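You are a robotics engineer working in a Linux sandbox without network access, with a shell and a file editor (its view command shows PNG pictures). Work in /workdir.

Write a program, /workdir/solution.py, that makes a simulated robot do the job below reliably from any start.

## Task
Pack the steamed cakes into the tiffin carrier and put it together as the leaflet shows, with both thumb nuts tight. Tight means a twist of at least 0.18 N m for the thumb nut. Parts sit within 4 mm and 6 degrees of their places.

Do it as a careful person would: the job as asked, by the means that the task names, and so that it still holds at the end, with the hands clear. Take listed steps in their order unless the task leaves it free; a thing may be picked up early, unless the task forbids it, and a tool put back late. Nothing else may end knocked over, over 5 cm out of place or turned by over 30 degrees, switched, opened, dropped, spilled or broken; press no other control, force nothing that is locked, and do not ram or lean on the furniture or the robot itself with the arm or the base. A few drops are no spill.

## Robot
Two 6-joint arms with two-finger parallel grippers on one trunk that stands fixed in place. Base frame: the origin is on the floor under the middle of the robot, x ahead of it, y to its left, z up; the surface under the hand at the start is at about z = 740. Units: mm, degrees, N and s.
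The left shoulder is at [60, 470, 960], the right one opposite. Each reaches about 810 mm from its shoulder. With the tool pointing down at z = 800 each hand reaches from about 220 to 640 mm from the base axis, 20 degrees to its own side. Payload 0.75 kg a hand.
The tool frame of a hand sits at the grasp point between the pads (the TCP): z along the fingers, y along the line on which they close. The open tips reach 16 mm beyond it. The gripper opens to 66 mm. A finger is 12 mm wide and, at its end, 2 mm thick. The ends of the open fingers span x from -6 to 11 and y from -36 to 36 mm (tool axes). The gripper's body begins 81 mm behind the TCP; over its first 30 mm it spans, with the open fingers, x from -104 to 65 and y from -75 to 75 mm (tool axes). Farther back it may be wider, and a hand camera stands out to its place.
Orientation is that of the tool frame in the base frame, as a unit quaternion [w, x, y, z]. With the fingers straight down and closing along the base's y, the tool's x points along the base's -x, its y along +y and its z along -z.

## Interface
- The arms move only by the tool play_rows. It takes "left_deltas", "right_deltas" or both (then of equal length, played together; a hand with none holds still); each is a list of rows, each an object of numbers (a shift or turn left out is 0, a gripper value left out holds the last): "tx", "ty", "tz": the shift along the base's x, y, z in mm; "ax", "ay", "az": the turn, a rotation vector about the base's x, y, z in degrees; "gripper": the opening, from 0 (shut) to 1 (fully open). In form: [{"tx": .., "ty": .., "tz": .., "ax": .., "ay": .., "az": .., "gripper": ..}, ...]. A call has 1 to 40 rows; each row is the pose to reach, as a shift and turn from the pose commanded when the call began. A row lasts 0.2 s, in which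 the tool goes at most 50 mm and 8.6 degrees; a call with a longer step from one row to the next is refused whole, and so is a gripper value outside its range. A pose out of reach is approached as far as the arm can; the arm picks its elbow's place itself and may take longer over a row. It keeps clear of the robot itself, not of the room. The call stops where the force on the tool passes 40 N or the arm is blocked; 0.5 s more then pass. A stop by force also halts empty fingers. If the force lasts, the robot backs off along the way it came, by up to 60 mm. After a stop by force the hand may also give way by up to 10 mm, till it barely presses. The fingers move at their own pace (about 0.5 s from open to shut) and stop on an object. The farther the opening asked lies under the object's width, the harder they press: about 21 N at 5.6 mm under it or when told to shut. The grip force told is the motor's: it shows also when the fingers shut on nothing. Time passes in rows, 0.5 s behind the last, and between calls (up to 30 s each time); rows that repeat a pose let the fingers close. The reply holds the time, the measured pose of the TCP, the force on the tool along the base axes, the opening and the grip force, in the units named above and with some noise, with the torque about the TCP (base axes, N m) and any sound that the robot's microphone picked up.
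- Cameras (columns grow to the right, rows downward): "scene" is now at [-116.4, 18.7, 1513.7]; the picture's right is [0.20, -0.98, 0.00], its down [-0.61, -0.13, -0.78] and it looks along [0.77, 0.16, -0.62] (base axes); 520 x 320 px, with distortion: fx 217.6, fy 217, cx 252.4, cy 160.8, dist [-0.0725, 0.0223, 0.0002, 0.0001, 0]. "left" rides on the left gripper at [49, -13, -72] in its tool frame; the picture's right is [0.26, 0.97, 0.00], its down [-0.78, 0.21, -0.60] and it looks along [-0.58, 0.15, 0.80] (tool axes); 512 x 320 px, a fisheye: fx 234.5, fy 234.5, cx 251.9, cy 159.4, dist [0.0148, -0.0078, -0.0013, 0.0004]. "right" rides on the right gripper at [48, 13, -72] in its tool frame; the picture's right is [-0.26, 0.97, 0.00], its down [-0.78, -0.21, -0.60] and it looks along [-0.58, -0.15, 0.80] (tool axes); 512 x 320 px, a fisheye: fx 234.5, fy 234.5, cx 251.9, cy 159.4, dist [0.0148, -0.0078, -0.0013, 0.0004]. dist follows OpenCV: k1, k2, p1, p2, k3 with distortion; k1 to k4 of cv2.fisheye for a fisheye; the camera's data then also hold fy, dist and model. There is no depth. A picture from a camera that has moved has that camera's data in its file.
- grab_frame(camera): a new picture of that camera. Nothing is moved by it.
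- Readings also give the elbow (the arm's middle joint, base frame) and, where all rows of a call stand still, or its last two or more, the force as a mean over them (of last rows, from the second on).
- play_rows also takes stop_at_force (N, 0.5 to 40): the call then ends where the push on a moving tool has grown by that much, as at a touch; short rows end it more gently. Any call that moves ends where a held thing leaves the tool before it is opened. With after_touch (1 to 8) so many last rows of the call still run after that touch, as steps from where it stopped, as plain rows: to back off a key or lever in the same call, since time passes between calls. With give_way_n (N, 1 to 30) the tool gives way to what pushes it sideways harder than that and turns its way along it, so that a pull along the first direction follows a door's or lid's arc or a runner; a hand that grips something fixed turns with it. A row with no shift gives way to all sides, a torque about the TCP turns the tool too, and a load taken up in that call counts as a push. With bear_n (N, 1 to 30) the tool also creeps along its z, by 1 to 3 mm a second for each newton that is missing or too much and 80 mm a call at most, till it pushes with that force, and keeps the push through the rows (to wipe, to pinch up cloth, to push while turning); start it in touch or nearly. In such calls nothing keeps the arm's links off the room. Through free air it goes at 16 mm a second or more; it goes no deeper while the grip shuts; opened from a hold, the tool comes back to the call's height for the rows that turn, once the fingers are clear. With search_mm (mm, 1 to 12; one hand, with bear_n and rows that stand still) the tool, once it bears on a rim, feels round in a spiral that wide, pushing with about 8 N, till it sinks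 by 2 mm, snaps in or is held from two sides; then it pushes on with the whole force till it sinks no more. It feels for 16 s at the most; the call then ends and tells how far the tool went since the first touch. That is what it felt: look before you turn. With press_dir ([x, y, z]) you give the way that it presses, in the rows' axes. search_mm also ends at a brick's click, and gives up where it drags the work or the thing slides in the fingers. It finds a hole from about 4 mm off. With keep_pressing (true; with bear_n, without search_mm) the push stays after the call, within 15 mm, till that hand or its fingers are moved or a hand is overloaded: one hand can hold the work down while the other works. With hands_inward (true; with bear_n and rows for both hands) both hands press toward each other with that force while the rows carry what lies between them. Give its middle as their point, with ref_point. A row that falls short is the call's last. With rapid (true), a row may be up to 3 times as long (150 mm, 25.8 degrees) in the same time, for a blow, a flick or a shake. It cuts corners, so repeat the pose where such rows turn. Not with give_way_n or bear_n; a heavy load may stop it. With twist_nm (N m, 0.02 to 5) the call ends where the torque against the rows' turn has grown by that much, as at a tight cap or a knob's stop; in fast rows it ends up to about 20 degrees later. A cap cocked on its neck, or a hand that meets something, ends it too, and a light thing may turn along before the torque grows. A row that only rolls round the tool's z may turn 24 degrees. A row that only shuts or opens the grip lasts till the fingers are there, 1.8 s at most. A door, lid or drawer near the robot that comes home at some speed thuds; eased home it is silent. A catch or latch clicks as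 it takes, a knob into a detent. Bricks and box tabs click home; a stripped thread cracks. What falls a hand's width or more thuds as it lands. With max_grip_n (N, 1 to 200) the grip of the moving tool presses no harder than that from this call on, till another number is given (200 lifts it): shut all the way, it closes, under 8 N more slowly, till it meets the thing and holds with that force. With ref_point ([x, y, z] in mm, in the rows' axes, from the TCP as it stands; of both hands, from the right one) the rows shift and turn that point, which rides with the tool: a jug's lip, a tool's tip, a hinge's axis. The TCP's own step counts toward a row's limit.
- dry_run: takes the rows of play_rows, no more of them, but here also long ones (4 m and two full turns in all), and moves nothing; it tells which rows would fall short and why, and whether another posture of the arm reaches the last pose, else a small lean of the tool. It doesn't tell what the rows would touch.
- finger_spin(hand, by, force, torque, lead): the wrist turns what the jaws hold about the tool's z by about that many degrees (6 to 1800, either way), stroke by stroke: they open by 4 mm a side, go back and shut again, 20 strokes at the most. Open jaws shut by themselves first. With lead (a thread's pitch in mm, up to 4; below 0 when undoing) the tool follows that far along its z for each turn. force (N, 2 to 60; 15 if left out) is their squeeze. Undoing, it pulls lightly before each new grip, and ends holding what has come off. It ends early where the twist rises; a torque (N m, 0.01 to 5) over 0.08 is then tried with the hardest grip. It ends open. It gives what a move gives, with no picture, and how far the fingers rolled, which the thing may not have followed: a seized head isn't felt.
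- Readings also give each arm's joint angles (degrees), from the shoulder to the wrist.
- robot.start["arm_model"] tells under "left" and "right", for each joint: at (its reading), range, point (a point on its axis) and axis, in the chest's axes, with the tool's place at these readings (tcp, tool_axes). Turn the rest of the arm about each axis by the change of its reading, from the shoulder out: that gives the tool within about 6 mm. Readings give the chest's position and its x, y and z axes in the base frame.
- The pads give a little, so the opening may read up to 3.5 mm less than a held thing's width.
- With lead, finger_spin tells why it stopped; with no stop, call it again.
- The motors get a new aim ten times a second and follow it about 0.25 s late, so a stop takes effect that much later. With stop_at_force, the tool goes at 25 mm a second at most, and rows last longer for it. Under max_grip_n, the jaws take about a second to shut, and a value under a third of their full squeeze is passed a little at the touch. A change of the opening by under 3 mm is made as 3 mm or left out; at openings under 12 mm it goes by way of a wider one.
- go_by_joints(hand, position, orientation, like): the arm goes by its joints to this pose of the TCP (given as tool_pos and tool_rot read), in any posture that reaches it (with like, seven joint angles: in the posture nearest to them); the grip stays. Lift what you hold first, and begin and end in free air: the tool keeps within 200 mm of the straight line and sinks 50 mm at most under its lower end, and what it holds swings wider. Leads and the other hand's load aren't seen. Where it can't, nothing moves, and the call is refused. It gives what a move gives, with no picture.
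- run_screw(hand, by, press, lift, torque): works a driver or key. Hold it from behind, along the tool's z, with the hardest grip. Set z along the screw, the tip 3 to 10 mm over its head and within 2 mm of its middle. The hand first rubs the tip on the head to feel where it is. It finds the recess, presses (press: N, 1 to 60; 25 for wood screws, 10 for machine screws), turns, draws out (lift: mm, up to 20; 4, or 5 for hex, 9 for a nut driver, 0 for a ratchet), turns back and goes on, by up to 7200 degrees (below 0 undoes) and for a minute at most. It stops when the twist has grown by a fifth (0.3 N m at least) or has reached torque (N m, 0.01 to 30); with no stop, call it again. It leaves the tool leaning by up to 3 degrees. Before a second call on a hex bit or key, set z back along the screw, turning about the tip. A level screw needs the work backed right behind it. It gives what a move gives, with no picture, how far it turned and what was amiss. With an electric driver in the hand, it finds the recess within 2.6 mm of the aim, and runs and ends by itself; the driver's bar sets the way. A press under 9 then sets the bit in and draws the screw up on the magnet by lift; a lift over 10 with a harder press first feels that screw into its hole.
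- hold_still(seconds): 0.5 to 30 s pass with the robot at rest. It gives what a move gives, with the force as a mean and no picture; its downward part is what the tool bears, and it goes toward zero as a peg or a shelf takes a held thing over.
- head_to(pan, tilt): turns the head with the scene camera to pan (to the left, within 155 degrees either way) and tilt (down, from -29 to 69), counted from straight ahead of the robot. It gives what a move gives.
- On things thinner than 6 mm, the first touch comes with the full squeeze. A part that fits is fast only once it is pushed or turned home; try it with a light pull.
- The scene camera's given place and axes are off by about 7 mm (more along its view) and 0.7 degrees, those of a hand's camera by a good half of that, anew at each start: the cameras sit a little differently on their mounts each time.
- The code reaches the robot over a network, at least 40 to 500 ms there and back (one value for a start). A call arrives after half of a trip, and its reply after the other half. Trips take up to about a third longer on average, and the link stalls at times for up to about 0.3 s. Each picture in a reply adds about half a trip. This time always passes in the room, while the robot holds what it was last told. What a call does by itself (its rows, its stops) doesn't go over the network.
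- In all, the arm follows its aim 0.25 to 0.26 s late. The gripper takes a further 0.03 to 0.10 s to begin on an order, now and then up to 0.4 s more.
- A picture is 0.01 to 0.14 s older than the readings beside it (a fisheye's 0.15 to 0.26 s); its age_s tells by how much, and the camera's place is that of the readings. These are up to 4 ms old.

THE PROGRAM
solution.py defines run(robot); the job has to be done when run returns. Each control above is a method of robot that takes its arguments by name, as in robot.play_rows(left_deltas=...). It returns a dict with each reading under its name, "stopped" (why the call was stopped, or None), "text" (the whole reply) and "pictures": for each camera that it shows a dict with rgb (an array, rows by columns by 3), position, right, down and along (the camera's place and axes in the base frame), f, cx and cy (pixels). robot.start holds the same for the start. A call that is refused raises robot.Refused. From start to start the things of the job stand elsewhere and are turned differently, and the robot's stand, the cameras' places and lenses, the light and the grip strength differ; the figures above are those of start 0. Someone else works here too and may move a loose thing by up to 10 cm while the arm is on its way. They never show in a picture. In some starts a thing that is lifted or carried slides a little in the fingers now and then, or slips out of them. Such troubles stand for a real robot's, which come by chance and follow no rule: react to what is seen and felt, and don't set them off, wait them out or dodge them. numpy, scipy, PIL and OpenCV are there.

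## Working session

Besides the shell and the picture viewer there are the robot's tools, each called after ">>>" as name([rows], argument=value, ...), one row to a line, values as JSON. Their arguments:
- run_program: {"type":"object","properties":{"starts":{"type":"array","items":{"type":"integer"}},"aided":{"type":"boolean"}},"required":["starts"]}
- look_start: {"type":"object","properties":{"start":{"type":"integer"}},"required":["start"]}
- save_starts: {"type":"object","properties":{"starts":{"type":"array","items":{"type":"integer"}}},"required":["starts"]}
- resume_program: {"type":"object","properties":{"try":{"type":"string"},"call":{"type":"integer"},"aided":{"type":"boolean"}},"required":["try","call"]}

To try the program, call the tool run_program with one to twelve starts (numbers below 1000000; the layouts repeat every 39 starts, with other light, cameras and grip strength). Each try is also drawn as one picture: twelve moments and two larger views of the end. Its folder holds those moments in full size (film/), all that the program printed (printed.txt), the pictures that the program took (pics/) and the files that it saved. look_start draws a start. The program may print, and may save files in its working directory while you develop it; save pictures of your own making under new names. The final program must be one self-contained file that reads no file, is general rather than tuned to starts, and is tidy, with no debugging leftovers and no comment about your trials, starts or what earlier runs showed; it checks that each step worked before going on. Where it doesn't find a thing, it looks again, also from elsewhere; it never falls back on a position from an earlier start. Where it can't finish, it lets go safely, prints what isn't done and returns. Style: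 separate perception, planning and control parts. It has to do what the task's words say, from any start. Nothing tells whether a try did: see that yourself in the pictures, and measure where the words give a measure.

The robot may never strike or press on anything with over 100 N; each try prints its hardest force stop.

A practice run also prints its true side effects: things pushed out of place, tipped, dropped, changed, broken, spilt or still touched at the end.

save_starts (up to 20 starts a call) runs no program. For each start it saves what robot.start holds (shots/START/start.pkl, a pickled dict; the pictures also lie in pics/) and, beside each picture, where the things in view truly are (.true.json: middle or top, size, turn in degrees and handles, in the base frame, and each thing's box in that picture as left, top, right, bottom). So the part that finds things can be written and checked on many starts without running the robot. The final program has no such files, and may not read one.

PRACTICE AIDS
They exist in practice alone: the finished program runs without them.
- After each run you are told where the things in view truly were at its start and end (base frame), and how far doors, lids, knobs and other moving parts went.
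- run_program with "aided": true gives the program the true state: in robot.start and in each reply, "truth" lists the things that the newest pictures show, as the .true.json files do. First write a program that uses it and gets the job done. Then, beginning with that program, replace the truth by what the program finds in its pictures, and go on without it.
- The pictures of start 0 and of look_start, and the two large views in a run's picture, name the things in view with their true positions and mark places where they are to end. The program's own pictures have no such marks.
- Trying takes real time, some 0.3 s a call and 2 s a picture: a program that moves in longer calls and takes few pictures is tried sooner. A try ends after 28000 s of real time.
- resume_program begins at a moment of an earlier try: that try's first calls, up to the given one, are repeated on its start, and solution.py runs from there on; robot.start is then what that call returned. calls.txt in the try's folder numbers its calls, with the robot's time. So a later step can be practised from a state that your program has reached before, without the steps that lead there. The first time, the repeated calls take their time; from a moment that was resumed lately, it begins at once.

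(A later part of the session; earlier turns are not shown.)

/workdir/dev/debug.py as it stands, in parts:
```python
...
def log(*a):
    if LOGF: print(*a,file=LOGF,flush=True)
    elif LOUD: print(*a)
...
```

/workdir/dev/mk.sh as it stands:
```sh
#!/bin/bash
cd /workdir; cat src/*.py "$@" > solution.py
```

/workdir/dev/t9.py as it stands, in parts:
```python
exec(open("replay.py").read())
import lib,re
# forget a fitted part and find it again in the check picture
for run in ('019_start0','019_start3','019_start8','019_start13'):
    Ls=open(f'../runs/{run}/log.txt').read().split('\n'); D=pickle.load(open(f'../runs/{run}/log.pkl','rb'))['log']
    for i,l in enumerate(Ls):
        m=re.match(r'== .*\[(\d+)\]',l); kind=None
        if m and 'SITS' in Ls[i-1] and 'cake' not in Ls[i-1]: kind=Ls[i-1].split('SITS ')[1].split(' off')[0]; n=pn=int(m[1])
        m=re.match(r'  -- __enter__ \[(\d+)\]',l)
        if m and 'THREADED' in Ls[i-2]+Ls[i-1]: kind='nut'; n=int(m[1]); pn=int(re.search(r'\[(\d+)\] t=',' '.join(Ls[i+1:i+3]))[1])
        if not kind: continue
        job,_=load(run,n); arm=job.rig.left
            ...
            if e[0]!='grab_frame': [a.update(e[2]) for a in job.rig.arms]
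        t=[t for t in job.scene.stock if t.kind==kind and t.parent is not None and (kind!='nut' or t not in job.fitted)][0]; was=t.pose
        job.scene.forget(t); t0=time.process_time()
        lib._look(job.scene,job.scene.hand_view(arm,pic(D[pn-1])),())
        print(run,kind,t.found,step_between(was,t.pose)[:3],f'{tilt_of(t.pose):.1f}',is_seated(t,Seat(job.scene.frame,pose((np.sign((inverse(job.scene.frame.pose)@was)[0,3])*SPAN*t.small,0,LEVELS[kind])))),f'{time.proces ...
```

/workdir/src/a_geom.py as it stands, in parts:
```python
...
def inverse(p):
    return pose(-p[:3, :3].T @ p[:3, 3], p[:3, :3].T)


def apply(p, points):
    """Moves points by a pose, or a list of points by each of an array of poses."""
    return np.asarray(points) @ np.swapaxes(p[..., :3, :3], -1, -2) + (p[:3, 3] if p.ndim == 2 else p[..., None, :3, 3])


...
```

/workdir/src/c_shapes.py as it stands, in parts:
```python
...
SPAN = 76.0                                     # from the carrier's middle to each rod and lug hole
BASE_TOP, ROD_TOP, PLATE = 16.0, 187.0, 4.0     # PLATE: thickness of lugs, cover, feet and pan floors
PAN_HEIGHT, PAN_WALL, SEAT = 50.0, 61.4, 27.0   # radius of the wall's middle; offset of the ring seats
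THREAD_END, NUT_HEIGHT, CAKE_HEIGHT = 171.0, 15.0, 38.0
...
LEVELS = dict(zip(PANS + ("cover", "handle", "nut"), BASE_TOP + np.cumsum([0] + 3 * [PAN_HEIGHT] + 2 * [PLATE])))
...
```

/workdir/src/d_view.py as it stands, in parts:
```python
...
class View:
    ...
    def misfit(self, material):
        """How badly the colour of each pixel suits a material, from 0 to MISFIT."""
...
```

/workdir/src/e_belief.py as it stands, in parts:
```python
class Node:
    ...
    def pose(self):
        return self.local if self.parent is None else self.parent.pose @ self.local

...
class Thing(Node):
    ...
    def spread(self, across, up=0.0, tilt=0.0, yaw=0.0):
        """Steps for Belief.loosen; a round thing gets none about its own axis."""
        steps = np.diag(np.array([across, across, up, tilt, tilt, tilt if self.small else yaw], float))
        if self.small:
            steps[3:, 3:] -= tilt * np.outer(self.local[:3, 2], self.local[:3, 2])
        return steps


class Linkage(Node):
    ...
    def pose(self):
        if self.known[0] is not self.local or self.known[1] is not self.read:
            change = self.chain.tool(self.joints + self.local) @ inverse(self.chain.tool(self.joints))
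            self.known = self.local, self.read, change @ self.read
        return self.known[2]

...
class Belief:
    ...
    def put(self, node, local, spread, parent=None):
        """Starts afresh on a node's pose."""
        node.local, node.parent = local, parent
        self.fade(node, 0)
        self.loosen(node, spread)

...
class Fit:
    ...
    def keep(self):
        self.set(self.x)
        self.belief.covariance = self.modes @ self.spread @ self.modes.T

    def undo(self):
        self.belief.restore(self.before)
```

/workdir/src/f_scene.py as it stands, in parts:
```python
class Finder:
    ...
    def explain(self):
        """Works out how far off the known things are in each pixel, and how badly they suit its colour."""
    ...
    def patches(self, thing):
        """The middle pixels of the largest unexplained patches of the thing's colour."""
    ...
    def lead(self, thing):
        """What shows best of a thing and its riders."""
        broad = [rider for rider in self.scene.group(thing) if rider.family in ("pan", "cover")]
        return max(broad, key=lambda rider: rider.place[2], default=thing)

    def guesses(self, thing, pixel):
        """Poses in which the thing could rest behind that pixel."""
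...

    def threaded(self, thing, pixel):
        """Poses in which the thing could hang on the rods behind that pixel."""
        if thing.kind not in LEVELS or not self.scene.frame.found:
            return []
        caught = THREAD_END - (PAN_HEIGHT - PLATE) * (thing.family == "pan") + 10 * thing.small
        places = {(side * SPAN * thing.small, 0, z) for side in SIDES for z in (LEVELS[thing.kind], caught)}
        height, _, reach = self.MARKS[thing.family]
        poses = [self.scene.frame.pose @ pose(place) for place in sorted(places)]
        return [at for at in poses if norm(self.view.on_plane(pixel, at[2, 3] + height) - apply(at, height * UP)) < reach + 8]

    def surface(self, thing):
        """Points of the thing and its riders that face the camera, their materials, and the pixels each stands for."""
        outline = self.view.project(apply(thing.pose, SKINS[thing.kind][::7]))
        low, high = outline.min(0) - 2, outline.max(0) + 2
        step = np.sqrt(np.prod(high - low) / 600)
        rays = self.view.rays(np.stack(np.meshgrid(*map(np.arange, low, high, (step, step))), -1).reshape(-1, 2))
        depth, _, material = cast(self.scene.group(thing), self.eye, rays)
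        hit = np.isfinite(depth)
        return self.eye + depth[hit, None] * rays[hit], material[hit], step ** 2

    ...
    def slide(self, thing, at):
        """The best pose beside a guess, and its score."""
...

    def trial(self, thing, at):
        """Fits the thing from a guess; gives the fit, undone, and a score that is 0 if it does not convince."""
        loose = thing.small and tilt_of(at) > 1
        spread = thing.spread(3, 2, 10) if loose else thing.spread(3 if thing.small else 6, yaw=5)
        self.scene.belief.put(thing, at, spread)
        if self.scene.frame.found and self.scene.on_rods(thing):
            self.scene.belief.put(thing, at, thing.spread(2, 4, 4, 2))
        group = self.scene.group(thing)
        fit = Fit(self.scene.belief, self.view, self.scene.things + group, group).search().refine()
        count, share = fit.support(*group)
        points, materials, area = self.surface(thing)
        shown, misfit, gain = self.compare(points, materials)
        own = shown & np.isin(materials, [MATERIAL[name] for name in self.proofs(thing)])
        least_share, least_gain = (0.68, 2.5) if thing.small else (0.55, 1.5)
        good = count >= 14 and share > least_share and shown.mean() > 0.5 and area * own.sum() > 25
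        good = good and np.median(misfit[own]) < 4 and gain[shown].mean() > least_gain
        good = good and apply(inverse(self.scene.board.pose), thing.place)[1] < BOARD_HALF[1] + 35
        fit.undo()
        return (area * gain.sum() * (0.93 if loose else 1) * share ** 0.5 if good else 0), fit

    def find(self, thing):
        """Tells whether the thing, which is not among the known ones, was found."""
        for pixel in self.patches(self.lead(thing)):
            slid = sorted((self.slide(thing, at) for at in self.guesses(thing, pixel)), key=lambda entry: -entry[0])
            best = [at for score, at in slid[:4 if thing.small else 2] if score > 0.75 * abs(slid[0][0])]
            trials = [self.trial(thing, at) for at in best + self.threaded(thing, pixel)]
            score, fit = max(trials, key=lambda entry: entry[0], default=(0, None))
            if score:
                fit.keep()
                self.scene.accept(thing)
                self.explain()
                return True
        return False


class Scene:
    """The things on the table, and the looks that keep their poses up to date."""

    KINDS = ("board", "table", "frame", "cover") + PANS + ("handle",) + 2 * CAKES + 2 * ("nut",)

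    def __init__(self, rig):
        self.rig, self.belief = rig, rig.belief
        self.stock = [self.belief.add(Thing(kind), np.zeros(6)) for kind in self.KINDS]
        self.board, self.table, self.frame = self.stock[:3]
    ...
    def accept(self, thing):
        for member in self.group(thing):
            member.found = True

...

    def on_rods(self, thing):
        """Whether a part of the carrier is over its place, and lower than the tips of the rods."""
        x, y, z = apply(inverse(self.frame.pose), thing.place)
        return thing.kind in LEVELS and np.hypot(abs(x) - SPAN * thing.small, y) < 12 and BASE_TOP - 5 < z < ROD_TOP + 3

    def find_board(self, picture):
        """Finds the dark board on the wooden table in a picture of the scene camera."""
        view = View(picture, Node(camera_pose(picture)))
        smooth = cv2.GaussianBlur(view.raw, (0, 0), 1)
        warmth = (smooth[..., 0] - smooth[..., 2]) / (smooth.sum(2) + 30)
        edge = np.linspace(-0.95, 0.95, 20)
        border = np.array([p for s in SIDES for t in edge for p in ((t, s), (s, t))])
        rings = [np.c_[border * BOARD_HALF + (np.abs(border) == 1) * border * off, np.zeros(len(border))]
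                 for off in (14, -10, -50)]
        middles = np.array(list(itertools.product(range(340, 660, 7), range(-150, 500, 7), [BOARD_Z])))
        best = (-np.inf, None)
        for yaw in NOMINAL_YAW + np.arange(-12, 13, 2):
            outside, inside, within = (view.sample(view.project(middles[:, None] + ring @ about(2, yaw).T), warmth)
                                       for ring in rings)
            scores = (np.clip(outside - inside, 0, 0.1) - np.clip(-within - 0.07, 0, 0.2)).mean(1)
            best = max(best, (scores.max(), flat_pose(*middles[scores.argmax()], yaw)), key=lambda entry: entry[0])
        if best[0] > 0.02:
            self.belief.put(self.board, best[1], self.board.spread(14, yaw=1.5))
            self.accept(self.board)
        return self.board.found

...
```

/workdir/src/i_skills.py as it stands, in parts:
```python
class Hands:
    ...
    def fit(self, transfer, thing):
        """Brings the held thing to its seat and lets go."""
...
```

```bash
cd /workdir/dev; python3 - <<'E'
s=open('t9.py').read()
s=s.replace("if not kind: continue","if kind not in('cover','yellow pan'): continue").replace("import lib,re","""import lib,re
src=open('../src/f_scene.py').read().replace("        fit.undo()\\n        return (area","        self.scene.on_rods(thing) and print('   trial',count,round(share,2),shown.mean().round(2),np.median(misfit[own]).round(1),gain[shown].mean().round(1),thing.place)\\n        fit.undo()\\n        return (area").replace("        for pixel in self.patches(self.lead(thing)):","        print('  patches',self.patches(thing))\\n        for pixel in self.patches(self.lead(thing)):")
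exec(src[:src.index('class Scene')],lib.__dict__)""")
open('t10.py','w').write(s)
E
OMP_NUM_THREADS=1 python3 t10.py
```

```text
  patches [array([437.9, 123.1]), array([378.8,  94.9])]
   trial 631 0.22 0.54 0.7 -0.1 [536.7 309.4 870.4]
   trial 562 0.91 0.57 0.3 3.3 [539.3 306.6 815.9]
   trial 631 0.22 0.54 0.7 -0.1 [536.7 309.4 870.4]
019_start0 yellow pan True [-0.1 -0.   0.1] 0.3 True 2.4s
  patches [array([390. ,  27.9])]
019_start0 cover False [ 227.5 -242.  -175. ] 0.0 False 1.0s
  patches [array([443.5, 120.1]), array([364., 106.])]
   trial 717 0.18 0.62 1.0 -0.8 [569.1 379.  875.7]
   trial 607 0.86 0.57 0.5 2.9 [567.1 376.5 815.9]
   trial 717 0.18 0.62 1.0 -0.8 [569.1 379.  875.7]
019_start3 yellow pan True [-0.1  0.   0.2] 0.3 True 2.4s
  patches []
019_start3 cover False [0. 0. 0.] 0.5 True 0.6s
  patches [array([473.1, 181.4]), array([368.2, 115.1])]
   trial 668 0.25 0.55 6.3 -2.9 [568.1 418.  871.3]
   trial 454 0.87 0.5 0.5 2.3 [567.6 420.2 815.1]
   trial 668 0.25 0.55 6.3 -2.9 [568.1 418.  871.3]
019_start8 yellow pan False [-0.1 -0.6 58.9] 0.0 False 2.0s
  patches [array([ 44.9, 107. ])]
019_start8 cover False [ 258.  -294.2 -174.1] 0.0 False 1.1s
  patches [array([395.7, 117.9])]
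   trial 705 0.17 0.58 1.0 0.3 [511.2 274.4 872.4]
019_start13 yellow pan False [ 0.1 -1.  58.2] 0.0 False 1.2s
  patches [array([184.1,  71.2])]
019_start13 cover False [  77.5  -57.6 -166.3] 0.0 False 1.1s
```

```bash
cd /workdir && python3 - <<'E'
f='src/f_scene.py'; s=open(f).read()
a=s.index('    def threaded(self'); b=s.index('    def surface(self')
s=s[:a]+'''    def threaded(self, thing):
        """Poses in which a thing that was last over the rods could hang on them."""
        if not self.scene.on_rods(thing, 70):
            return []
        frame = self.scene.frame.pose
        x = np.sign(apply(inverse(frame), thing.place)[0]) * SPAN * thing.small
        caught = THREAD_END - (PAN_HEIGHT - PLATE) * (thing.family == "pan") + 10 * thing.small
        return [frame @ pose((x, 0, z)) for z in (LEVELS[thing.kind], caught)]

'''+s[b:]
s=s.replace('''        self.scene.belief.put(thing, at, spread)
        if self.scene.frame.found and self.scene.on_rods(thing):
            self.scene.belief.put(thing, at, thing.spread(2, 4, 4, 2))
''','''        self.scene.belief.put(thing, at, thing.spread(2, 4, 4, 2) if hanging else spread)
''').replace('def trial(self, thing, at):','def trial(self, thing, at, hanging):').replace('shown.mean() > 0.5 and','shown.mean() > (0.3 if hanging else 0.5) and')
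a=s.index('    def find(self, thing)'); b=s.index('class Scene:')
s=s[:a]+'''    def candidates(self, thing):
        """Groups of likely poses, and whether the thing hangs on the rods in them."""
        yield self.threaded(thing), True
        for pixel in self.patches(self.lead(thing)):
            slid = sorted((self.slide(thing, at) for at in self.guesses(thing, pixel)), key=lambda entry: -entry[0])
            yield [at for score, at in slid[:4 if thing.small else 2] if score > 0.75 * abs(slid[0][0])], False

    def find(self, thing):
        """Tells whether the thing, which is not among the known ones, was found."""
        last = thing.local
        for poses, hanging in self.candidates(thing):
            score, fit = max((self.trial(thing, at, hanging) for at in poses), key=lambda entry: entry[0], default=(0, None))
            if score:
                fit.keep()
                self.scene.accept(thing)
                self.explain()
                return True
        thing.local = last
        return False


'''+s[b:]
a=s.index('    def on_rods(self'); b=s.index('    def find_board(')
s=s[:a]+'''    def on_rods(self, thing, above=3):
        """Whether a part of the carrier is over its place, and at most that far above the tips of the rods."""
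        x, y, z = apply(inverse(self.frame.pose), thing.place)
        over = thing.kind in LEVELS and np.hypot(abs(x) - SPAN * thing.small, y) < 12
        return over and BASE_TOP - 5 < z < ROD_TOP + above

'''+s[b:]
open(f,'w').write(s)
E
cd dev; OMP_NUM_THREADS=1 python3 t9.py | awk '{print $2,$3,$(NF-2),$(NF-1),$NF, ($0 ~ /False/)?"<<<<":""}' | tr '\n' ';'; echo
# absent test: the part is NOT yet there (check picture of the previous step) but is believed to have been over the rods
python3 - <<'E'
s=open('t9.py').read()
s=s.replace("t=[t for t in job.scene.stock if t.kind==kind and t.parent is not None and (kind!='nut' or t not in job.fitted)][0]; was=t.pose",
"""nx={'green pan':'yellow pan','yellow pan':'pink pan','pink pan':'cover','cover':'handle','handle':'nut'}.get(kind)
        if not nx: continue
        kind=nx; t=[t for t in job.scene.stock if t.kind==kind][0]; t.local=was=job.scene.frame.pose@pose((SPAN*t.small,0,190))""").replace("print(run,kind,t.found,","print(run,kind,t.found and job.scene.on_rods(t),t.found);0 and print(")
open('t10.py','w').write(s)
E
OMP_NUM_THREADS=1 python3 t10.py | tr '\n' ';'
```

```text
green pan 0.1 True 0.8s ;yellow pan 0.3 True 1.0s ;pink pan 0.4 True 1.0s ;cover True 0.7 True 0.9s ;handle True 0.1 True 1.0s ;nut True 1.0 True 1.4s ;nut True 2.3 True 0.8s ;green pan 0.1 True 0.9s ;yellow pan 0.3 True 1.1s ;pink pan 0.1 True 1.1s ;cover True 1.4 True 1.1s ;handle True 3.2 True 1.0s ;nut True 0.7 True 1.1s ;nut True 0.7 True 1.5s ;green pan 0.4 True 0.8s ;yellow pan 0.1 True 0.9s ;pink pan 0.2 True 0.8s ;cover True 0.4 True 1.0s ;handle True 0.7 True 0.7s ;nut True 0.5 True 1.0s ;nut True 0.3 True 1.0s ;green pan 0.3 True 0.6s ;yellow pan 0.5 True 0.8s ;pink pan 0.3 True 0.8s ;cover True 0.2 True 0.8s ;handle True 0.5 True 0.7s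 ;nut True 0.3 True 1.2s ;nut True 0.6 True 0.6s ;
019_start0 yellow pan False False;019_start0 pink pan False True;019_start0 cover False False;019_start0 handle False False;019_start0 nut False False;019_start3 yellow pan False False;019_start3 pink pan False False;019_start3 cover False False;019_start3 handle False True;019_start3 nut False True;019_start8 yellow pan False False;019_start8 pink pan False False;019_start8 cover False False;019_start8 handle False False;019_start8 nut False False;019_start13 yellow pan False False;019_start13 pink pan False False;019_start13 cover False False;019_start13 handle False False;019_start13 nut False True;
```

```bash
cd /workdir && dev/mk.sh dev/debug.py dev/full.py && python3 -c "import solution"
```

```text
(no output)
```

>>> run_program(starts=[1,14,34,19,5,16,22,27], aided=true)

```text
start 1: the program ran to its end; ended at 1808 s after 1109 calls; force stops 0; side effects: none; picture: runs/021_start1/film.png
truly, at the start (base frame, mm): tiffin frame middle [600.0, 185.0, 842.0], turned -90.0 degrees; green tiffin pan middle [625.0, 403.0, 774.0], turned -90.0 degrees; green steamed cake middle [650.0, 639.0, 760.0], turned -37.0 degrees; green steamed cake middle [523.0, -221.0, 768.0], turned -63.0 degrees; yellow tiffin pan middle [625.0, -33.0, 774.0], turned -90.0 degrees; brown steamed cake middle [525.0, 621.0, 764.0], turned -17.0 degrees; brown steamed cake middle [644.0, -213.0, 768.0], turned -127.0 degrees; pink tiffin pan middle [442.0, 408.0, 774.0], turned 28.0 degrees; pink steamed cake middle [599.0, 542.0, 768.0], turned 167.0 degrees; pink steamed cake middle [428.0, -178.0, 768.0], turned 23.0 degrees; tiffin cover middle [467.0, -33.0, 760.0], turned -90.0 degrees; carrying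 handle middle [487.0, 185.0, 778.0], turned -90.0 degrees; thumb nut middle [376.0, 110.0, 749.0], turned 114.0 degrees; thumb nut middle [430.0, 147.0, 756.0], turned -90.0 degrees; prayer mat middle [570.0, -395.0, 742.0], its own corners [[392.0, -277.0, 741.0], [392.0, -516.0, 741.0], [749.0, -519.0, 741.0], [749.0, -271.0, 741.0]], 100% lying open; black work board middle [545.0, 185.0, 744.0], turned -90.0 degrees
truly, at the end (base frame, mm): tiffin frame middle [570.0, 381.0, 842.0], turned -92.0 degrees; green tiffin pan middle [570.0, 382.0, 790.0], turned -91.0 degrees; yellow tiffin pan middle [569.0, 380.0, 840.0], turned -92.0 degrees; pink tiffin pan middle [570.0, 382.0, 890.0], turned 88.0 degrees; tiffin cover middle [570.0, 380.0, 926.0], turned 88.0 degrees; carrying handle middle [570.0, 380.0, 948.0], turned -93.0 degrees; thumb nut middle [572.0, 457.0, 930.0], turned -49.0 degrees; thumb nut middle [568.0, 305.0, 930.0], turned -175.0 degrees; prayer mat middle [570.0, -395.0, 742.0], its own corners [[392.0, -277.0, 741.0], [392.0, -516.0, 741.0], [749.0, -519.0, 741.0], [749.0, -271.0, 741.0]], 100% lying open
Trying again: the yellow pan does not go down the rods.
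Trying again: the brown cake does not sit right.
Trying again: the brown cake is not where it was.
Trying again: the cover does not go down the rods.
The carrier is packed and put together, and both thumb nuts are tight.
robot 1808s real 4253s cpu 207s calls 1109 pp/l:8 haul(-30,210,-0) reach531 gc/l:16 gc/r:11 yp/r:35 yp/l:8 yp/l:9 bc/r:10 pc/r:10 cov/r:8 cov/l:9

start 14: the program ran to its end; ended at 1350 s after 824 calls; force stops 0; side effects: none; picture: runs/021_start14/film.png
truly, at the start (base frame, mm): tiffin frame middle [500.0, 285.0, 842.0], turned -90.0 degrees; green tiffin pan middle [525.0, 503.0, 774.0], turned -90.0 degrees; green steamed cake middle [438.0, 718.0, 764.0], turned 109.0 degrees; green steamed cake middle [429.0, -130.0, 768.0], turned 22.0 degrees; yellow tiffin pan middle [525.0, 67.0, 774.0], turned -90.0 degrees; brown steamed cake middle [466.0, 630.0, 768.0], turned 176.0 degrees; brown steamed cake middle [554.0, -115.0, 768.0], turned -143.0 degrees; pink tiffin pan middle [367.0, 503.0, 774.0], turned -90.0 degrees; pink steamed cake middle [544.0, 688.0, 768.0], turned -64.0 degrees; pink steamed cake middle [360.0, -80.0, 768.0], turned -90.0 degrees; tiffin cover middle [367.0, 67.0, 760.0], turned -90.0 degrees; carrying handle middle [387.0, 285.0, 778.0], turned -90.0 degrees; thumb nut middle [288.0, 370.0, 756.0], turned -135.0 degrees; thumb nut middle [311.0, 219.0, 756.0], turned 51.0 degrees; black work board middle [445.0, 285.0, 744.0], turned -90.0 degrees; leaflet middle [743.0, 376.0, 873.0], turned -89.0 degrees
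truly, at the end (base frame, mm): tiffin frame middle [504.0, 283.0, 842.0], turned -91.0 degrees; green tiffin pan middle [503.0, 284.0, 790.0], turned -90.0 degrees; yellow tiffin pan middle [505.0, 284.0, 840.0], turned -91.0 degrees; pink tiffin pan middle [504.0, 283.0, 890.0], turned 89.0 degrees; tiffin cover middle [505.0, 282.0, 926.0], turned 89.0 degrees; carrying handle middle [504.0, 282.0, 948.0], turned 89.0 degrees; thumb nut middle [505.0, 359.0, 930.0], turned 135.0 degrees; thumb nut middle [503.0, 207.0, 930.0], turned 16.0 degrees; prayer mat middle [470.0, -295.0, 742.0], its own corners [[292.0, -177.0, 741.0], [292.0, -416.0, 741.0], [649.0, -419.0, 741.0], [649.0, -171.0, 741.0]], 100% lying open; black work board middle [446.0, 285.0, 744.0], turned -90.0 degrees
Trying again: the pink pan does not go down the rods.
Trying again: the handle does not go down the rods.
The carrier is packed and put together, and both thumb nuts are tight.
robot 1350s real 3136s cpu 148s calls 824 reach513 gc/r:8 bc/r:7 pp/l:6 han/l:6

start 34: the program ran to its end; ended at 395 s after 184 calls; force stops 0; side effects: none; picture: runs/021_start34/film.png
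truly, at the start (base frame, mm): tiffin frame middle [600.0, 185.0, 842.0], turned -90.0 degrees; green tiffin pan middle [625.0, 403.0, 774.0], turned -90.0 degrees; green steamed cake middle [503.0, 579.0, 768.0], turned -26.0 degrees; green steamed cake middle [549.0, -223.0, 768.0], turned 14.0 degrees; yellow tiffin pan middle [658.0, -25.0, 774.0], turned 88.0 degrees; brown steamed cake middle [663.0, 539.0, 768.0], turned -70.0 degrees; brown steamed cake middle [644.0, -223.0, 768.0], turned -33.0 degrees; pink tiffin pan middle [467.0, 403.0, 774.0], turned -90.0 degrees; pink steamed cake middle [634.0, 624.0, 763.0], turned 8.0 degrees; pink steamed cake middle [484.0, -187.0, 768.0], turned -81.0 degrees; tiffin cover middle [467.0, -33.0, 760.0], turned -90.0 degrees; carrying handle middle [487.0, 185.0, 778.0], turned -90.0 degrees; thumb nut middle [391.0, 99.0, 756.0], turned 26.0 degrees; thumb nut middle [430.0, 147.0, 756.0], turned -90.0 degrees; black work board middle [545.0, 185.0, 744.0], turned -90.0 degrees
truly, at the end (base frame, mm): tiffin frame middle [483.0, 203.0, 842.0], turned -104.0 degrees; green tiffin pan middle [482.0, 204.0, 790.0], turned -104.0 degrees; green steamed cake middle [487.0, 230.0, 788.0], turned -71.0 degrees; green steamed cake middle [476.0, 176.0, 788.0], turned -97.0 degrees; yellow tiffin pan middle [658.0, -25.0, 774.0], turned 88.0 degrees; brown steamed cake middle [663.0, 539.0, 768.0], turned -70.0 degrees; brown steamed cake middle [644.0, -223.0, 768.0], turned -33.0 degrees; pink tiffin pan middle [467.0, 403.0, 774.0], turned -90.0 degrees; pink steamed cake middle [634.0, 624.0, 763.0], turned 8.0 degrees; pink steamed cake middle [484.0, -187.0, 768.0], turned -81.0 degrees; tiffin cover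 middle [467.0, -33.0, 760.0], turned -90.0 degrees; carrying handle middle [592.0, 435.0, 778.0], turned -75.0 degrees; thumb nut middle [391.0, 99.0, 756.0], turned 26.0 degrees; thumb nut middle [554.0, 336.0, 756.0], turned -75.0 degrees; prayer mat middle [570.0, -395.0, 742.0], its own corners [[392.0, -277.0, 741.0], [392.0, -516.0, 741.0], [749.0, -519.0, 741.0], [749.0, -271.0, 741.0]], 100% lying open
Trying again: no hand can move the yellow pan.
Stopped: no hand can move the yellow pan. Not done: put the yellow pan on the frame; put a brown cake in the yellow pan; put a brown cake in the yellow pan; put the pink pan on the frame; put a pink cake in the pink pan; put a pink cake in the pink pan; put the cover on; put the handle on; screw a thumb nut on; screw a thumb nut on; tighten the thumb nuts.
robot 394s real 699s cpu 52s calls 184 han/l:6 nut/l:9 haul(-120,15,-15) reach530 gc/r:14

start 19: the program ran to its end; ended at 5469 s after 3882 calls; force stops 0; side effects: none; picture: runs/021_start19/film.png
truly, at the start (base frame, mm): tiffin frame middle [543.0, 204.0, 842.0], turned -104.0 degrees; green tiffin pan middle [591.0, 557.0, 774.0], turned -16.0 degrees; green steamed cake middle [326.0, 541.0, 768.0], turned 58.0 degrees; green steamed cake middle [432.0, -176.0, 768.0], turned 37.0 degrees; yellow tiffin pan middle [525.0, -33.0, 774.0], turned -90.0 degrees; brown steamed cake middle [445.0, 550.0, 768.0], turned -90.0 degrees; brown steamed cake middle [503.0, -219.0, 768.0], turned -172.0 degrees; pink tiffin pan middle [367.0, 403.0, 774.0], turned -90.0 degrees; pink steamed cake middle [382.0, 623.0, 763.0], turned 30.0 degrees; pink steamed cake middle [309.0, -190.0, 768.0], turned -174.0 degrees; tiffin cover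 middle [358.0, 2.0, 760.0], turned -4.0 degrees; carrying handle middle [387.0, 185.0, 778.0], turned -90.0 degrees; thumb nut middle [593.0, 392.0, 756.0], turned 179.0 degrees; thumb nut middle [295.0, 111.0, 756.0], turned -116.0 degrees; black work board middle [445.0, 185.0, 744.0], turned -90.0 degrees; prayer mat middle [470.0, -395.0, 742.0], its own corners [[292.0, -277.0, 741.0], [292.0, -516.0, 741.0], [649.0, -519.0, 741.0], [649.0, -271.0, 741.0]], 100% lying open
truly, at the end (base frame, mm): tiffin frame middle [513.0, 248.0, 842.0], turned -103.0 degrees; green tiffin pan middle [513.0, 248.0, 790.0], turned -103.0 degrees; yellow tiffin pan middle [511.0, 247.0, 840.0], turned -103.0 degrees; pink tiffin pan middle [513.0, 248.0, 891.0], turned 76.0 degrees; tiffin cover middle [513.0, 249.0, 927.0], turned 76.0 degrees; carrying handle middle [513.0, 249.0, 949.0], turned 76.0 degrees; thumb nut middle [495.0, 173.0, 933.0], turned -78.0 degrees; thumb nut middle [530.0, 322.0, 930.0], turned 108.0 degrees; prayer mat middle [470.0, -395.0, 742.0], its own corners [[292.0, -277.0, 741.0], [292.0, -516.0, 741.0], [649.0, -519.0, 741.0], [649.0, -271.0, 741.0]], 100% lying open; black work board middle [445.0, 186.0, 744.0], turned -90.0 degrees
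Trying again: there is no clear way for the left arm.
Trying again: the green pan does not go down the rods.
Trying again: the pink pan does not go down the rods.
Trying again: the pink cake is not where it was.
Trying again: the left arm was stopped: stopped in row 5 (left hand): the held thing left the tool; the commanded pose is now the measured one.
Trying again: the nut is not on its rod.
Trying again: the nut is not where it was.
Trying again: the nut does not run down.
Stopped: the nut does not run down. Not done: screw a thumb nut on; tighten the thumb nuts.
robot 5469s real 14823s cpu 325s calls 3882 gp/l:8 haul(-30,45,-0) reach529 gc/r:8 yp/r:10 bc/r:8 pp/l:6 pc/r:7 nut/l:12 nut/l:7 nut/l:8 nut/l:16

start 5: the program ran to its end; ended at 1278 s after 689 calls; force stops 0; side effects: none; picture: runs/021_start5/film.png
truly, at the start (base frame, mm): tiffin frame middle [584.0, 175.0, 842.0], turned -88.0 degrees; green tiffin pan middle [575.0, 403.0, 774.0], turned -90.0 degrees; green steamed cake middle [394.0, 593.0, 768.0], turned -35.0 degrees; green steamed cake middle [476.0, -180.0, 768.0], turned -3.0 degrees; yellow tiffin pan middle [575.0, -33.0, 774.0], turned -90.0 degrees; brown steamed cake middle [595.0, 570.0, 768.0], turned -176.0 degrees; brown steamed cake middle [597.0, -228.0, 768.0], turned -145.0 degrees; pink tiffin pan middle [376.0, 393.0, 774.0], turned 20.0 degrees; pink steamed cake middle [486.0, 620.0, 764.0], turned -59.0 degrees; pink steamed cake middle [410.0, -180.0, 768.0], turned -90.0 degrees; tiffin cover middle [399.0, -51.0, 760.0], turned 168.0 degrees; carrying handle middle [437.0, 185.0, 778.0], turned -90.0 degrees; thumb nut middle [326.0, 209.0, 751.0], turned -136.0 degrees; thumb nut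 middle [380.0, 147.0, 756.0], turned -90.0 degrees; black work board middle [495.0, 185.0, 744.0], turned -90.0 degrees
truly, at the end (base frame, mm): tiffin frame middle [551.0, 358.0, 842.0], turned -91.0 degrees; green tiffin pan middle [550.0, 359.0, 790.0], turned -91.0 degrees; yellow tiffin pan middle [551.0, 358.0, 840.0], turned -91.0 degrees; pink tiffin pan middle [551.0, 359.0, 890.0], turned -92.0 degrees; tiffin cover middle [551.0, 359.0, 926.0], turned -92.0 degrees; carrying handle middle [551.0, 357.0, 948.0], turned -91.0 degrees; thumb nut middle [552.0, 434.0, 930.0], turned -75.0 degrees; thumb nut middle [550.0, 282.0, 930.0], turned -11.0 degrees; prayer mat middle [520.0, -395.0, 742.0], its own corners [[342.0, -277.0, 741.0], [342.0, -516.0, 741.0], [699.0, -518.0, 741.0], [699.0, -271.0, 741.0]], 100% lying open; black work board middle [495.0, 185.0, 744.0], turned -90.0 degrees
The carrier is packed and put together, and both thumb nuts are tight.
robot 1278s real 3006s cpu 115s calls 689 haul(-30,195,0) reach526 gc/r:8 bc/r:7 pc/r:7 nut/l:5

start 16: the program ran to its end; ended at 628 s after 219 calls; force stops 3, the hardest at 40 N; side effects: none; picture: runs/021_start16/film.png
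truly, at the start (base frame, mm): tiffin frame middle [600.0, 133.0, 842.0], turned -93.0 degrees; green tiffin pan middle [637.0, 349.0, 774.0], turned -93.0 degrees; green steamed cake middle [437.0, 533.0, 768.0], turned -169.0 degrees; green steamed cake middle [543.0, -268.0, 768.0], turned -32.0 degrees; yellow tiffin pan middle [612.0, -86.0, 774.0], turned -93.0 degrees; brown steamed cake middle [553.0, 515.0, 768.0], turned -109.0 degrees; brown steamed cake middle [629.0, -258.0, 768.0], turned 153.0 degrees; pink tiffin pan middle [496.0, 369.0, 774.0], turned -92.0 degrees; pink steamed cake middle [651.0, 541.0, 768.0], turned -179.0 degrees; pink steamed cake middle [474.0, -215.0, 768.0], turned 127.0 degrees; tiffin cover middle [455.0, -77.0, 760.0], turned -93.0 degrees; carrying handle middle [487.0, 139.0, 778.0], turned -93.0 degrees; thumb nut middle [371.0, 53.0, 751.0], turned 98.0 degrees; thumb nut middle [428.0, 105.0, 756.0], turned -93.0 degrees; black work board middle [545.0, 136.0, 744.0], turned -93.0 degrees
truly, at the end (base frame, mm): tiffin frame middle [561.0, 200.0, 842.0], turned -64.0 degrees; green tiffin pan middle [512.0, 206.0, 790.0], turned -116.0 degrees; green steamed cake middle [437.0, 533.0, 768.0], turned -169.0 degrees; green steamed cake middle [543.0, -268.0, 768.0], turned -32.0 degrees; yellow tiffin pan middle [613.0, -86.0, 774.0], turned -93.0 degrees; brown steamed cake middle [553.0, 515.0, 768.0], turned -109.0 degrees; brown steamed cake middle [629.0, -258.0, 768.0], turned 153.0 degrees; pink tiffin pan middle [451.0, 411.0, 774.0], turned -120.0 degrees; pink steamed cake middle [651.0, 541.0, 768.0], turned -179.0 degrees; pink steamed cake middle [474.0, -215.0, 768.0], turned 127.0 degrees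; tiffin cover middle [455.0, -77.0, 760.0], turned -93.0 degrees; carrying handle middle [599.0, 396.0, 778.0], turned -87.0 degrees; thumb nut middle [371.0, 53.0, 751.0], turned 103.0 degrees; thumb nut middle [554.0, 316.0, 756.0], turned -87.0 degrees; prayer mat middle [570.0, -445.0, 742.0], its own corners [[392.0, -327.0, 741.0], [392.0, -566.0, 741.0], [749.0, -569.0, 741.0], [749.0, -321.0, 741.0]], 100% lying open
Trying again: the left arm was stopped: stopped in row 9 (left hand): the force on the tool passed its limit at 40 N (the readings are from after the stop); the commanded pose is now the measured one.
Trying again: the left arm was stopped: stopped in row 8 (left hand): the force on the tool passed its limit at 40 N (the readings are from after the stop); the commanded pose is now the measured one.
Trying again: the left arm was stopped: stopped in row 7 (left hand): the force on the tool passed its limit at 40 N (the readings are from after the stop); the commanded pose is now the measured one.
Trying again: the frame is not where it was.
Stopped: a frame is nowhere to be seen. Not done: bring the frame within reach; put a green cake in the green pan; put a green cake in the green pan; put the yellow pan on the frame; put a brown cake in the yellow pan; put a brown cake in the yellow pan; put the pink pan on the frame; put a pink cake in the pink pan; put a pink cake in the pink pan; put the cover on; put the handle on; screw a thumb nut on; screw a thumb nut on; tighten the thumb nuts.
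robot 628s real 1083s cpu 149s calls 219 gp/l:13 han/l:7 nut/l:11 haul(-165,45,-15) haul(-165,45,-15) haul(-165,45,-15) haul(-195,45,0) haul(-195,45,-0) pp/l:6 haul(-30,15,-0)

start 22: the program ran to its end; ended at 1162 s after 643 calls; force stops 0; side effects: none; picture: runs/021_start22/film.png
truly, at the start (base frame, mm): tiffin frame middle [601.0, 163.0, 842.0], turned -88.0 degrees; green tiffin pan middle [619.0, 382.0, 774.0], turned -88.0 degrees; green steamed cake middle [468.0, 559.0, 768.0], turned -117.0 degrees; green steamed cake middle [537.0, -215.0, 768.0], turned 21.0 degrees; yellow tiffin pan middle [632.0, -54.0, 774.0], turned -88.0 degrees; brown steamed cake middle [544.0, 553.0, 768.0], turned -45.0 degrees; brown steamed cake middle [641.0, -201.0, 768.0], turned -88.0 degrees; pink tiffin pan middle [432.0, 367.0, 774.0], turned 154.0 degrees; pink steamed cake middle [615.0, 561.0, 768.0], turned 23.0 degrees; pink steamed cake middle [421.0, -202.0, 768.0], turned -170.0 degrees; tiffin cover middle [472.0, -69.0, 760.0], turned -86.0 degrees; carrying handle middle [488.0, 160.0, 778.0], turned -88.0 degrees; thumb nut middle [415.0, 180.0, 756.0], turned -123.0 degrees; thumb nut middle [406.0, 87.0, 756.0], turned -39.0 degrees; black work board middle [546.0, 162.0, 744.0], turned -88.0 degrees
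truly, at the end (base frame, mm): tiffin frame middle [562.0, 395.0, 842.0], turned -91.0 degrees; green tiffin pan middle [561.0, 395.0, 790.0], turned -91.0 degrees; yellow tiffin pan middle [562.0, 396.0, 840.0], turned -91.0 degrees; pink tiffin pan middle [561.0, 395.0, 890.0], turned 89.0 degrees; tiffin cover middle [561.0, 395.0, 926.0], turned -91.0 degrees; carrying handle middle [562.0, 394.0, 948.0], turned -91.0 degrees; thumb nut middle [563.0, 471.0, 930.0], turned 163.0 degrees; thumb nut middle [561.0, 319.0, 930.0], turned 0.0 degrees; prayer mat middle [570.0, -445.0, 742.0], its own corners [[392.0, -327.0, 741.0], [392.0, -566.0, 741.0], [749.0, -569.0, 741.0], [749.0, -321.0, 741.0]], 100% lying open
The carrier is packed and put together, and both thumb nuts are tight.
robot 1162s real 2742s cpu 91s calls 643 pp/l:10 haul(-30,240,0) reach533 gc/r:12 yp/r:28 bc/r:11 pc/r:11

start 27: the program ran to its end; ended at 1148 s after 639 calls; force stops 0; side effects: none; picture: runs/021_start27/film.png
truly, at the start (base frame, mm): tiffin frame middle [500.0, 135.0, 842.0], turned -90.0 degrees; green tiffin pan middle [582.0, 528.0, 774.0], turned 97.0 degrees; green steamed cake middle [322.0, 505.0, 768.0], turned -30.0 degrees; green steamed cake middle [445.0, -230.0, 768.0], turned -90.0 degrees; yellow tiffin pan middle [525.0, -83.0, 774.0], turned -90.0 degrees; brown steamed cake middle [437.0, 474.0, 768.0], turned 177.0 degrees; brown steamed cake middle [514.0, -283.0, 768.0], turned 45.0 degrees; pink tiffin pan middle [367.0, 353.0, 774.0], turned -90.0 degrees; pink steamed cake middle [450.0, 588.0, 760.0], turned 170.0 degrees; pink steamed cake middle [290.0, -234.0, 768.0], turned -167.0 degrees; tiffin cover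 middle [367.0, -83.0, 760.0], turned -90.0 degrees; carrying handle middle [387.0, 135.0, 778.0], turned -90.0 degrees; thumb nut middle [302.0, 188.0, 756.0], turned -50.0 degrees; thumb nut middle [313.0, 102.0, 756.0], turned -8.0 degrees; black work board middle [445.0, 135.0, 744.0], turned -90.0 degrees; prayer mat middle [470.0, -445.0, 742.0], its own corners [[292.0, -327.0, 741.0], [292.0, -566.0, 741.0], [649.0, -568.0, 741.0], [649.0, -321.0, 741.0]], 100% lying open
truly, at the end (base frame, mm): tiffin frame middle [528.0, 301.0, 842.0], turned -91.0 degrees; green tiffin pan middle [528.0, 302.0, 790.0], turned 89.0 degrees; yellow tiffin pan middle [527.0, 301.0, 840.0], turned -91.0 degrees; pink tiffin pan middle [527.0, 301.0, 890.0], turned -92.0 degrees; tiffin cover middle [528.0, 302.0, 926.0], turned -91.0 degrees; carrying handle middle [527.0, 300.0, 948.0], turned -92.0 degrees; thumb nut middle [529.0, 377.0, 930.0], turned 35.0 degrees; thumb nut middle [526.0, 225.0, 930.0], turned 49.0 degrees; prayer mat middle [470.0, -445.0, 742.0], its own corners [[292.0, -327.0, 741.0], [292.0, -566.0, 741.0], [649.0, -568.0, 741.0], [649.0, -321.0, 741.0]], 100% lying open
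The carrier is packed and put together, and both thumb nuts are tight.
robot 1148s real 2391s cpu 100s calls 639 haul(30,180,0) reach530 gc/r:9 yp/r:8 bc/r:8 pc/r:7
```

```bash
cd /workdir && cat > dev/lg.sh <<'E'
#!/bin/bash
# lg.sh run 'from pattern' lines [skip]
sed -n "/$2/,\$p" /workdir/runs/$1/log.txt | sed 's/ axis \[[^]]*\]//; s/look [0-9.]*s//; s/dyaw/dy/g; s/in hand .* rel/rel/; s/tilt 0\/0 //g; s/  */ /g; s/\[ /[/g' | awk '/^ rel|^ in hand|^ settled/{printf "%s",$0; next} {printf "\n%s",$0}' | tail -n +$((2+${4:-0})) | head -$3 | cut -c1-${W:-230}
E
chmod +x dev/lg.sh; for s in 1 14 19 5 22 27; do echo "#$s" $(awk '/^==/{if(k)printf "%s:%d ",k,c; k=$4 $5; c=0} /in hand.*rel/{c++}' runs/021_start$s/log.txt); done; dev/lg.sh 021_start14 '== put the pink pan' 24 4
```

```text
#1 things[0]:0 greenpan:26 framewithin:6 greencake:3 greencake:3 yellowpan:61 browncake:3 browncake:6 pinkpan:5 pinkcake:3 pinkcake:3 coveron:40 handleon:4 thumbnut:3 thumbnut:13
#14 things[0]:0 greenpan:5 framewithin:0 greencake:3 greencake:3 yellowpan:9 browncake:3 browncake:3 pinkpan:33 pinkcake:3 pinkcake:3 coveron:17 handleon:33 thumbnut:5 thumbnut:3
#19 things[0]:0 greenpan:33 framewithin:2 greencake:3 greencake:3 yellowpan:5 browncake:3 browncake:3 pinkpan:32 pinkcake:3 pinkcake:3 coveron:4 handleon:4 thumbnut:3
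#5 things[0]:0 greenpan:5 framewithin:6 greencake:3 greencake:3 yellowpan:5 browncake:3 browncake:3 pinkpan:5 pinkcake:3 pinkcake:3 coveron:4 handleon:4 thumbnut:7 thumbnut:19
#22 things[0]:0 greenpan:5 framewithin:6 greencake:3 greencake:3 yellowpan:5 browncake:3 browncake:3 pinkpan:5 pinkcake:3 pinkcake:3 coveron:4 handleon:4 thumbnut:3 thumbnut:3
#27 things[0]:0 greenpan:5 framewithin:6 greencake:3 greencake:3 yellowpan:5 browncake:3 browncake:3 pinkpan:5 pinkcake:3 pinkcake:3 coveron:7 handleon:4 thumbnut:5 thumbnut:3
 [173] t=350 pink pan 650 0.92 true[4 -4 0] tilt 2/2 dy -1;  in hand [-19. 60.8 35.9] gap 3.2
 PLAN pink pan [368.4 498. 780.4] yaw -88.0 tilt 1.8 left held -> seat [501.9 281. 865. ] yaw 89.4 tilt 0.0 cost 1.2 lean 30>30 (0.0s)
 -- fit [173]
 [176] t=359 frame 140 0.91 true[2 -4 0] dy -1; pink pan 645 0.86 true[2 -5 0] dy -0;  rel [1. 0.8 199.7] yaw -179.8 tilt 0.1 F [2.9, -2.9, -0.8]
 [178] t=362 frame 118 0.81 true[2 -4 0] dy -1; pink pan 650 0.88 true[2 -5 0] dy -0;  rel [-2.2 -1. 146.2] yaw -179.6 tilt 0.1 F [-2.4, 0.6, -2.7] settled [-0.7 0.4 -1. -0.1 0.2 -0.1]
 [182] t=367 frame 163 0.82 true[2 -4 0] dy -1; pink pan 644 0.88 true[2 -4 1] dy -1;  rel [-0. 1.4 132.8] yaw -179.8 tilt 0.2 F [-0.6, -0.3, -2.2]
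 [184] t=370 frame 197 0.79 true[2 -4 0] dy -1; pink pan 665 0.86 true[2 -4 0] tilt 3/3 dy -0;  rel [2.2 2.5 122.4] yaw -179.8 tilt 2.9 F [-1.1, -0.1, 0.0]
 [186] t=372 frame 159 0.81 true[2 -4 0] dy -1; pink pan 630 0.87 true[2 -4 1] tilt 1/1 dy -1; BAD [('handle', 24, 0.42)] rel [0.2 0.8 129.1] yaw -179.8 tilt 0.8 F [-1.4, 0.8, -4.0] settled [0.2 0. 0.6 -0. 0. 0.1]
 [189] t=375 frame 152 0.83 true[2 -4 0] dy -1; pink pan 642 0.88 true[3 -4 1] tilt 0/1 dy -1;  rel [-0.8 1.5 133.2] yaw -179.9 tilt 0.3 F [3.9, -1.9, -1.6]
 [191] t=378 frame 183 0.80 true[2 -4 0] dy -1; pink pan 643 0.83 true[3 -4 0] tilt 2/2 dy -0;  rel [0.4 3.2 125.2] yaw -179.9 tilt 1.8 F [-3.8, 0.0, 5.2]
 [193] t=380 frame 146 0.81 true[2 -4 0] dy -1; pink pan 651 0.85 true[2 -4 1] tilt 2/2 dy -1;  rel [-1.9 1.8 133.9] yaw 179.9 tilt 1.7 F [-0.8, 0.5, -3.8] settled [-0.4 -0.2 1. -0.1 0.1 0.1]
 [197] t=384 frame 165 0.83 true[2 -4 0] dy -1; pink pan 646 0.87 true[2 -4 1] tilt 0/1 dy -0; BAD [('handle', 29, 0.45)] rel [0.2 1.4 133.3] yaw -179.8 tilt 0.3 F [-0.5, -0.7, -0.1]
 [199] t=387 frame 188 0.82 true[2 -4 0] dy -0; pink pan 643 0.84 true[2 -4 0] tilt 2/2 dy -0;  rel [1.2 2.7 124.9] yaw 180.0 tilt 1.6 F [-5.1, 0.3, 7.5]
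 [201] t=389 frame 176 0.77 true[1 -4 0] dy -0; pink pan 637 0.85 true[2 -4 1] tilt 1/2 dy -0;  rel [-0.5 1.8 129.6] yaw 179.9 tilt 1.2 F [1.1, -0.1, -2.6] settled [-0.5 1.2 -0. 0.1 0.3 0.1]
 [205] t=393 frame 158 0.76 true[1 -4 0] dy -0; pink pan 643 0.86 true[1 -4 0] tilt 1/2 dy -0; BAD [('handle', 26, 0.38)] rel [-2.4 0.9 131.2] yaw 180.0 tilt 1.0 F [-0.9, -0.1, -2.9]
 [207] t=396 frame 202 0.79 true[2 -4 0] dy -0; pink pan 639 0.85 true[2 -4 0] tilt 3/3 dy -0; BAD [('handle', 41, 0.41)] rel [-0.1 4.3 124.9] yaw 179.8 tilt 3.3 F [-1.7, -0.7, 5.2]
 [209] t=398 frame 175 0.87 true[1 -4 0] dy -0; pink pan 656 0.84 true[1 -3 0] tilt 2/3 dy -1; BAD [('handle', 33, 0.3)] rel [-1.8 2.7 129.4] yaw 179.6 tilt 2.5 F [-1.4, -2.1, -4.6] settled [0. 0.1 0.6 -0.1 -0. 0.2]
 [213] t=402 frame 181 0.69 true[1 -4 0] dy -0; pink pan 664 0.84 true[2 -4 0] dy -1;  rel [-1.3 0.6 132.8] yaw -179.4 tilt 0.4 F [0.1, -1.9, -2.7]
 [215] t=405 frame 195 0.75 true[2 -4 0] dy 0; pink pan 660 0.81 true[2 -4 -1] tilt 1/1 dy -0; BAD [('handle', 43, 0.44)] rel [-0.3 2.5 124.3] yaw 179.8 tilt 1.0 F [-1.2, -1.2, 3.9]
 [217] t=407 frame 157 0.75 true[2 -4 0] dy 0; pink pan 667 0.84 true[2 -4 0] tilt 1/1 dy -0; BAD [('handle', 37, 0.41)] rel [-1.7 2.1 134.1] yaw 179.7 tilt 0.6 F [-4.6, 2.6, -4.8] settled [0.4 -1.2 1.2 -0.1 -0.1 -0.2]
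 [221] t=411 frame 166 0.70 true[2 -4 0] dy 0; pink pan 655 0.85 true[2 -4 0] tilt 0/1 dy -0; BAD [('handle', 34, 0.41)] rel [-1.5 1.3 132. ] yaw 179.8 tilt 0.0 F [-1.3, -0.5, -2.7]
 [223] t=414 frame 203 0.67 true[2 -4 0] dy 0; pink pan 656 0.79 true[2 -4 -1] tilt 2/2 dy -0;  rel [-0.5 3.1 124. ] yaw 179.7 tilt 1.5 F [-5.1, 1.5, 3.3]
 [225] t=416 frame 172 0.70 true[2 -4 0] dy 0; pink pan 661 0.81 true[2 -4 0] tilt 1/2 dy -0;  rel [-2.1 2. 129.9] yaw 179.5 tilt 1.1 F [-1.5, 0.0, -3.3] settled [-0.3 1.8 0.4 0.2 -0.1 0.1]
 [229] t=420 frame 178 0.69 true[2 -4 0] dy 0; pink pan 663 0.82 true[2 -4 -1] tilt 0/1 dy -0;  rel [1.2 0.1 131.4] yaw -179.6 tilt 0.3 F [-2.8, 1.9, -1.9]
```

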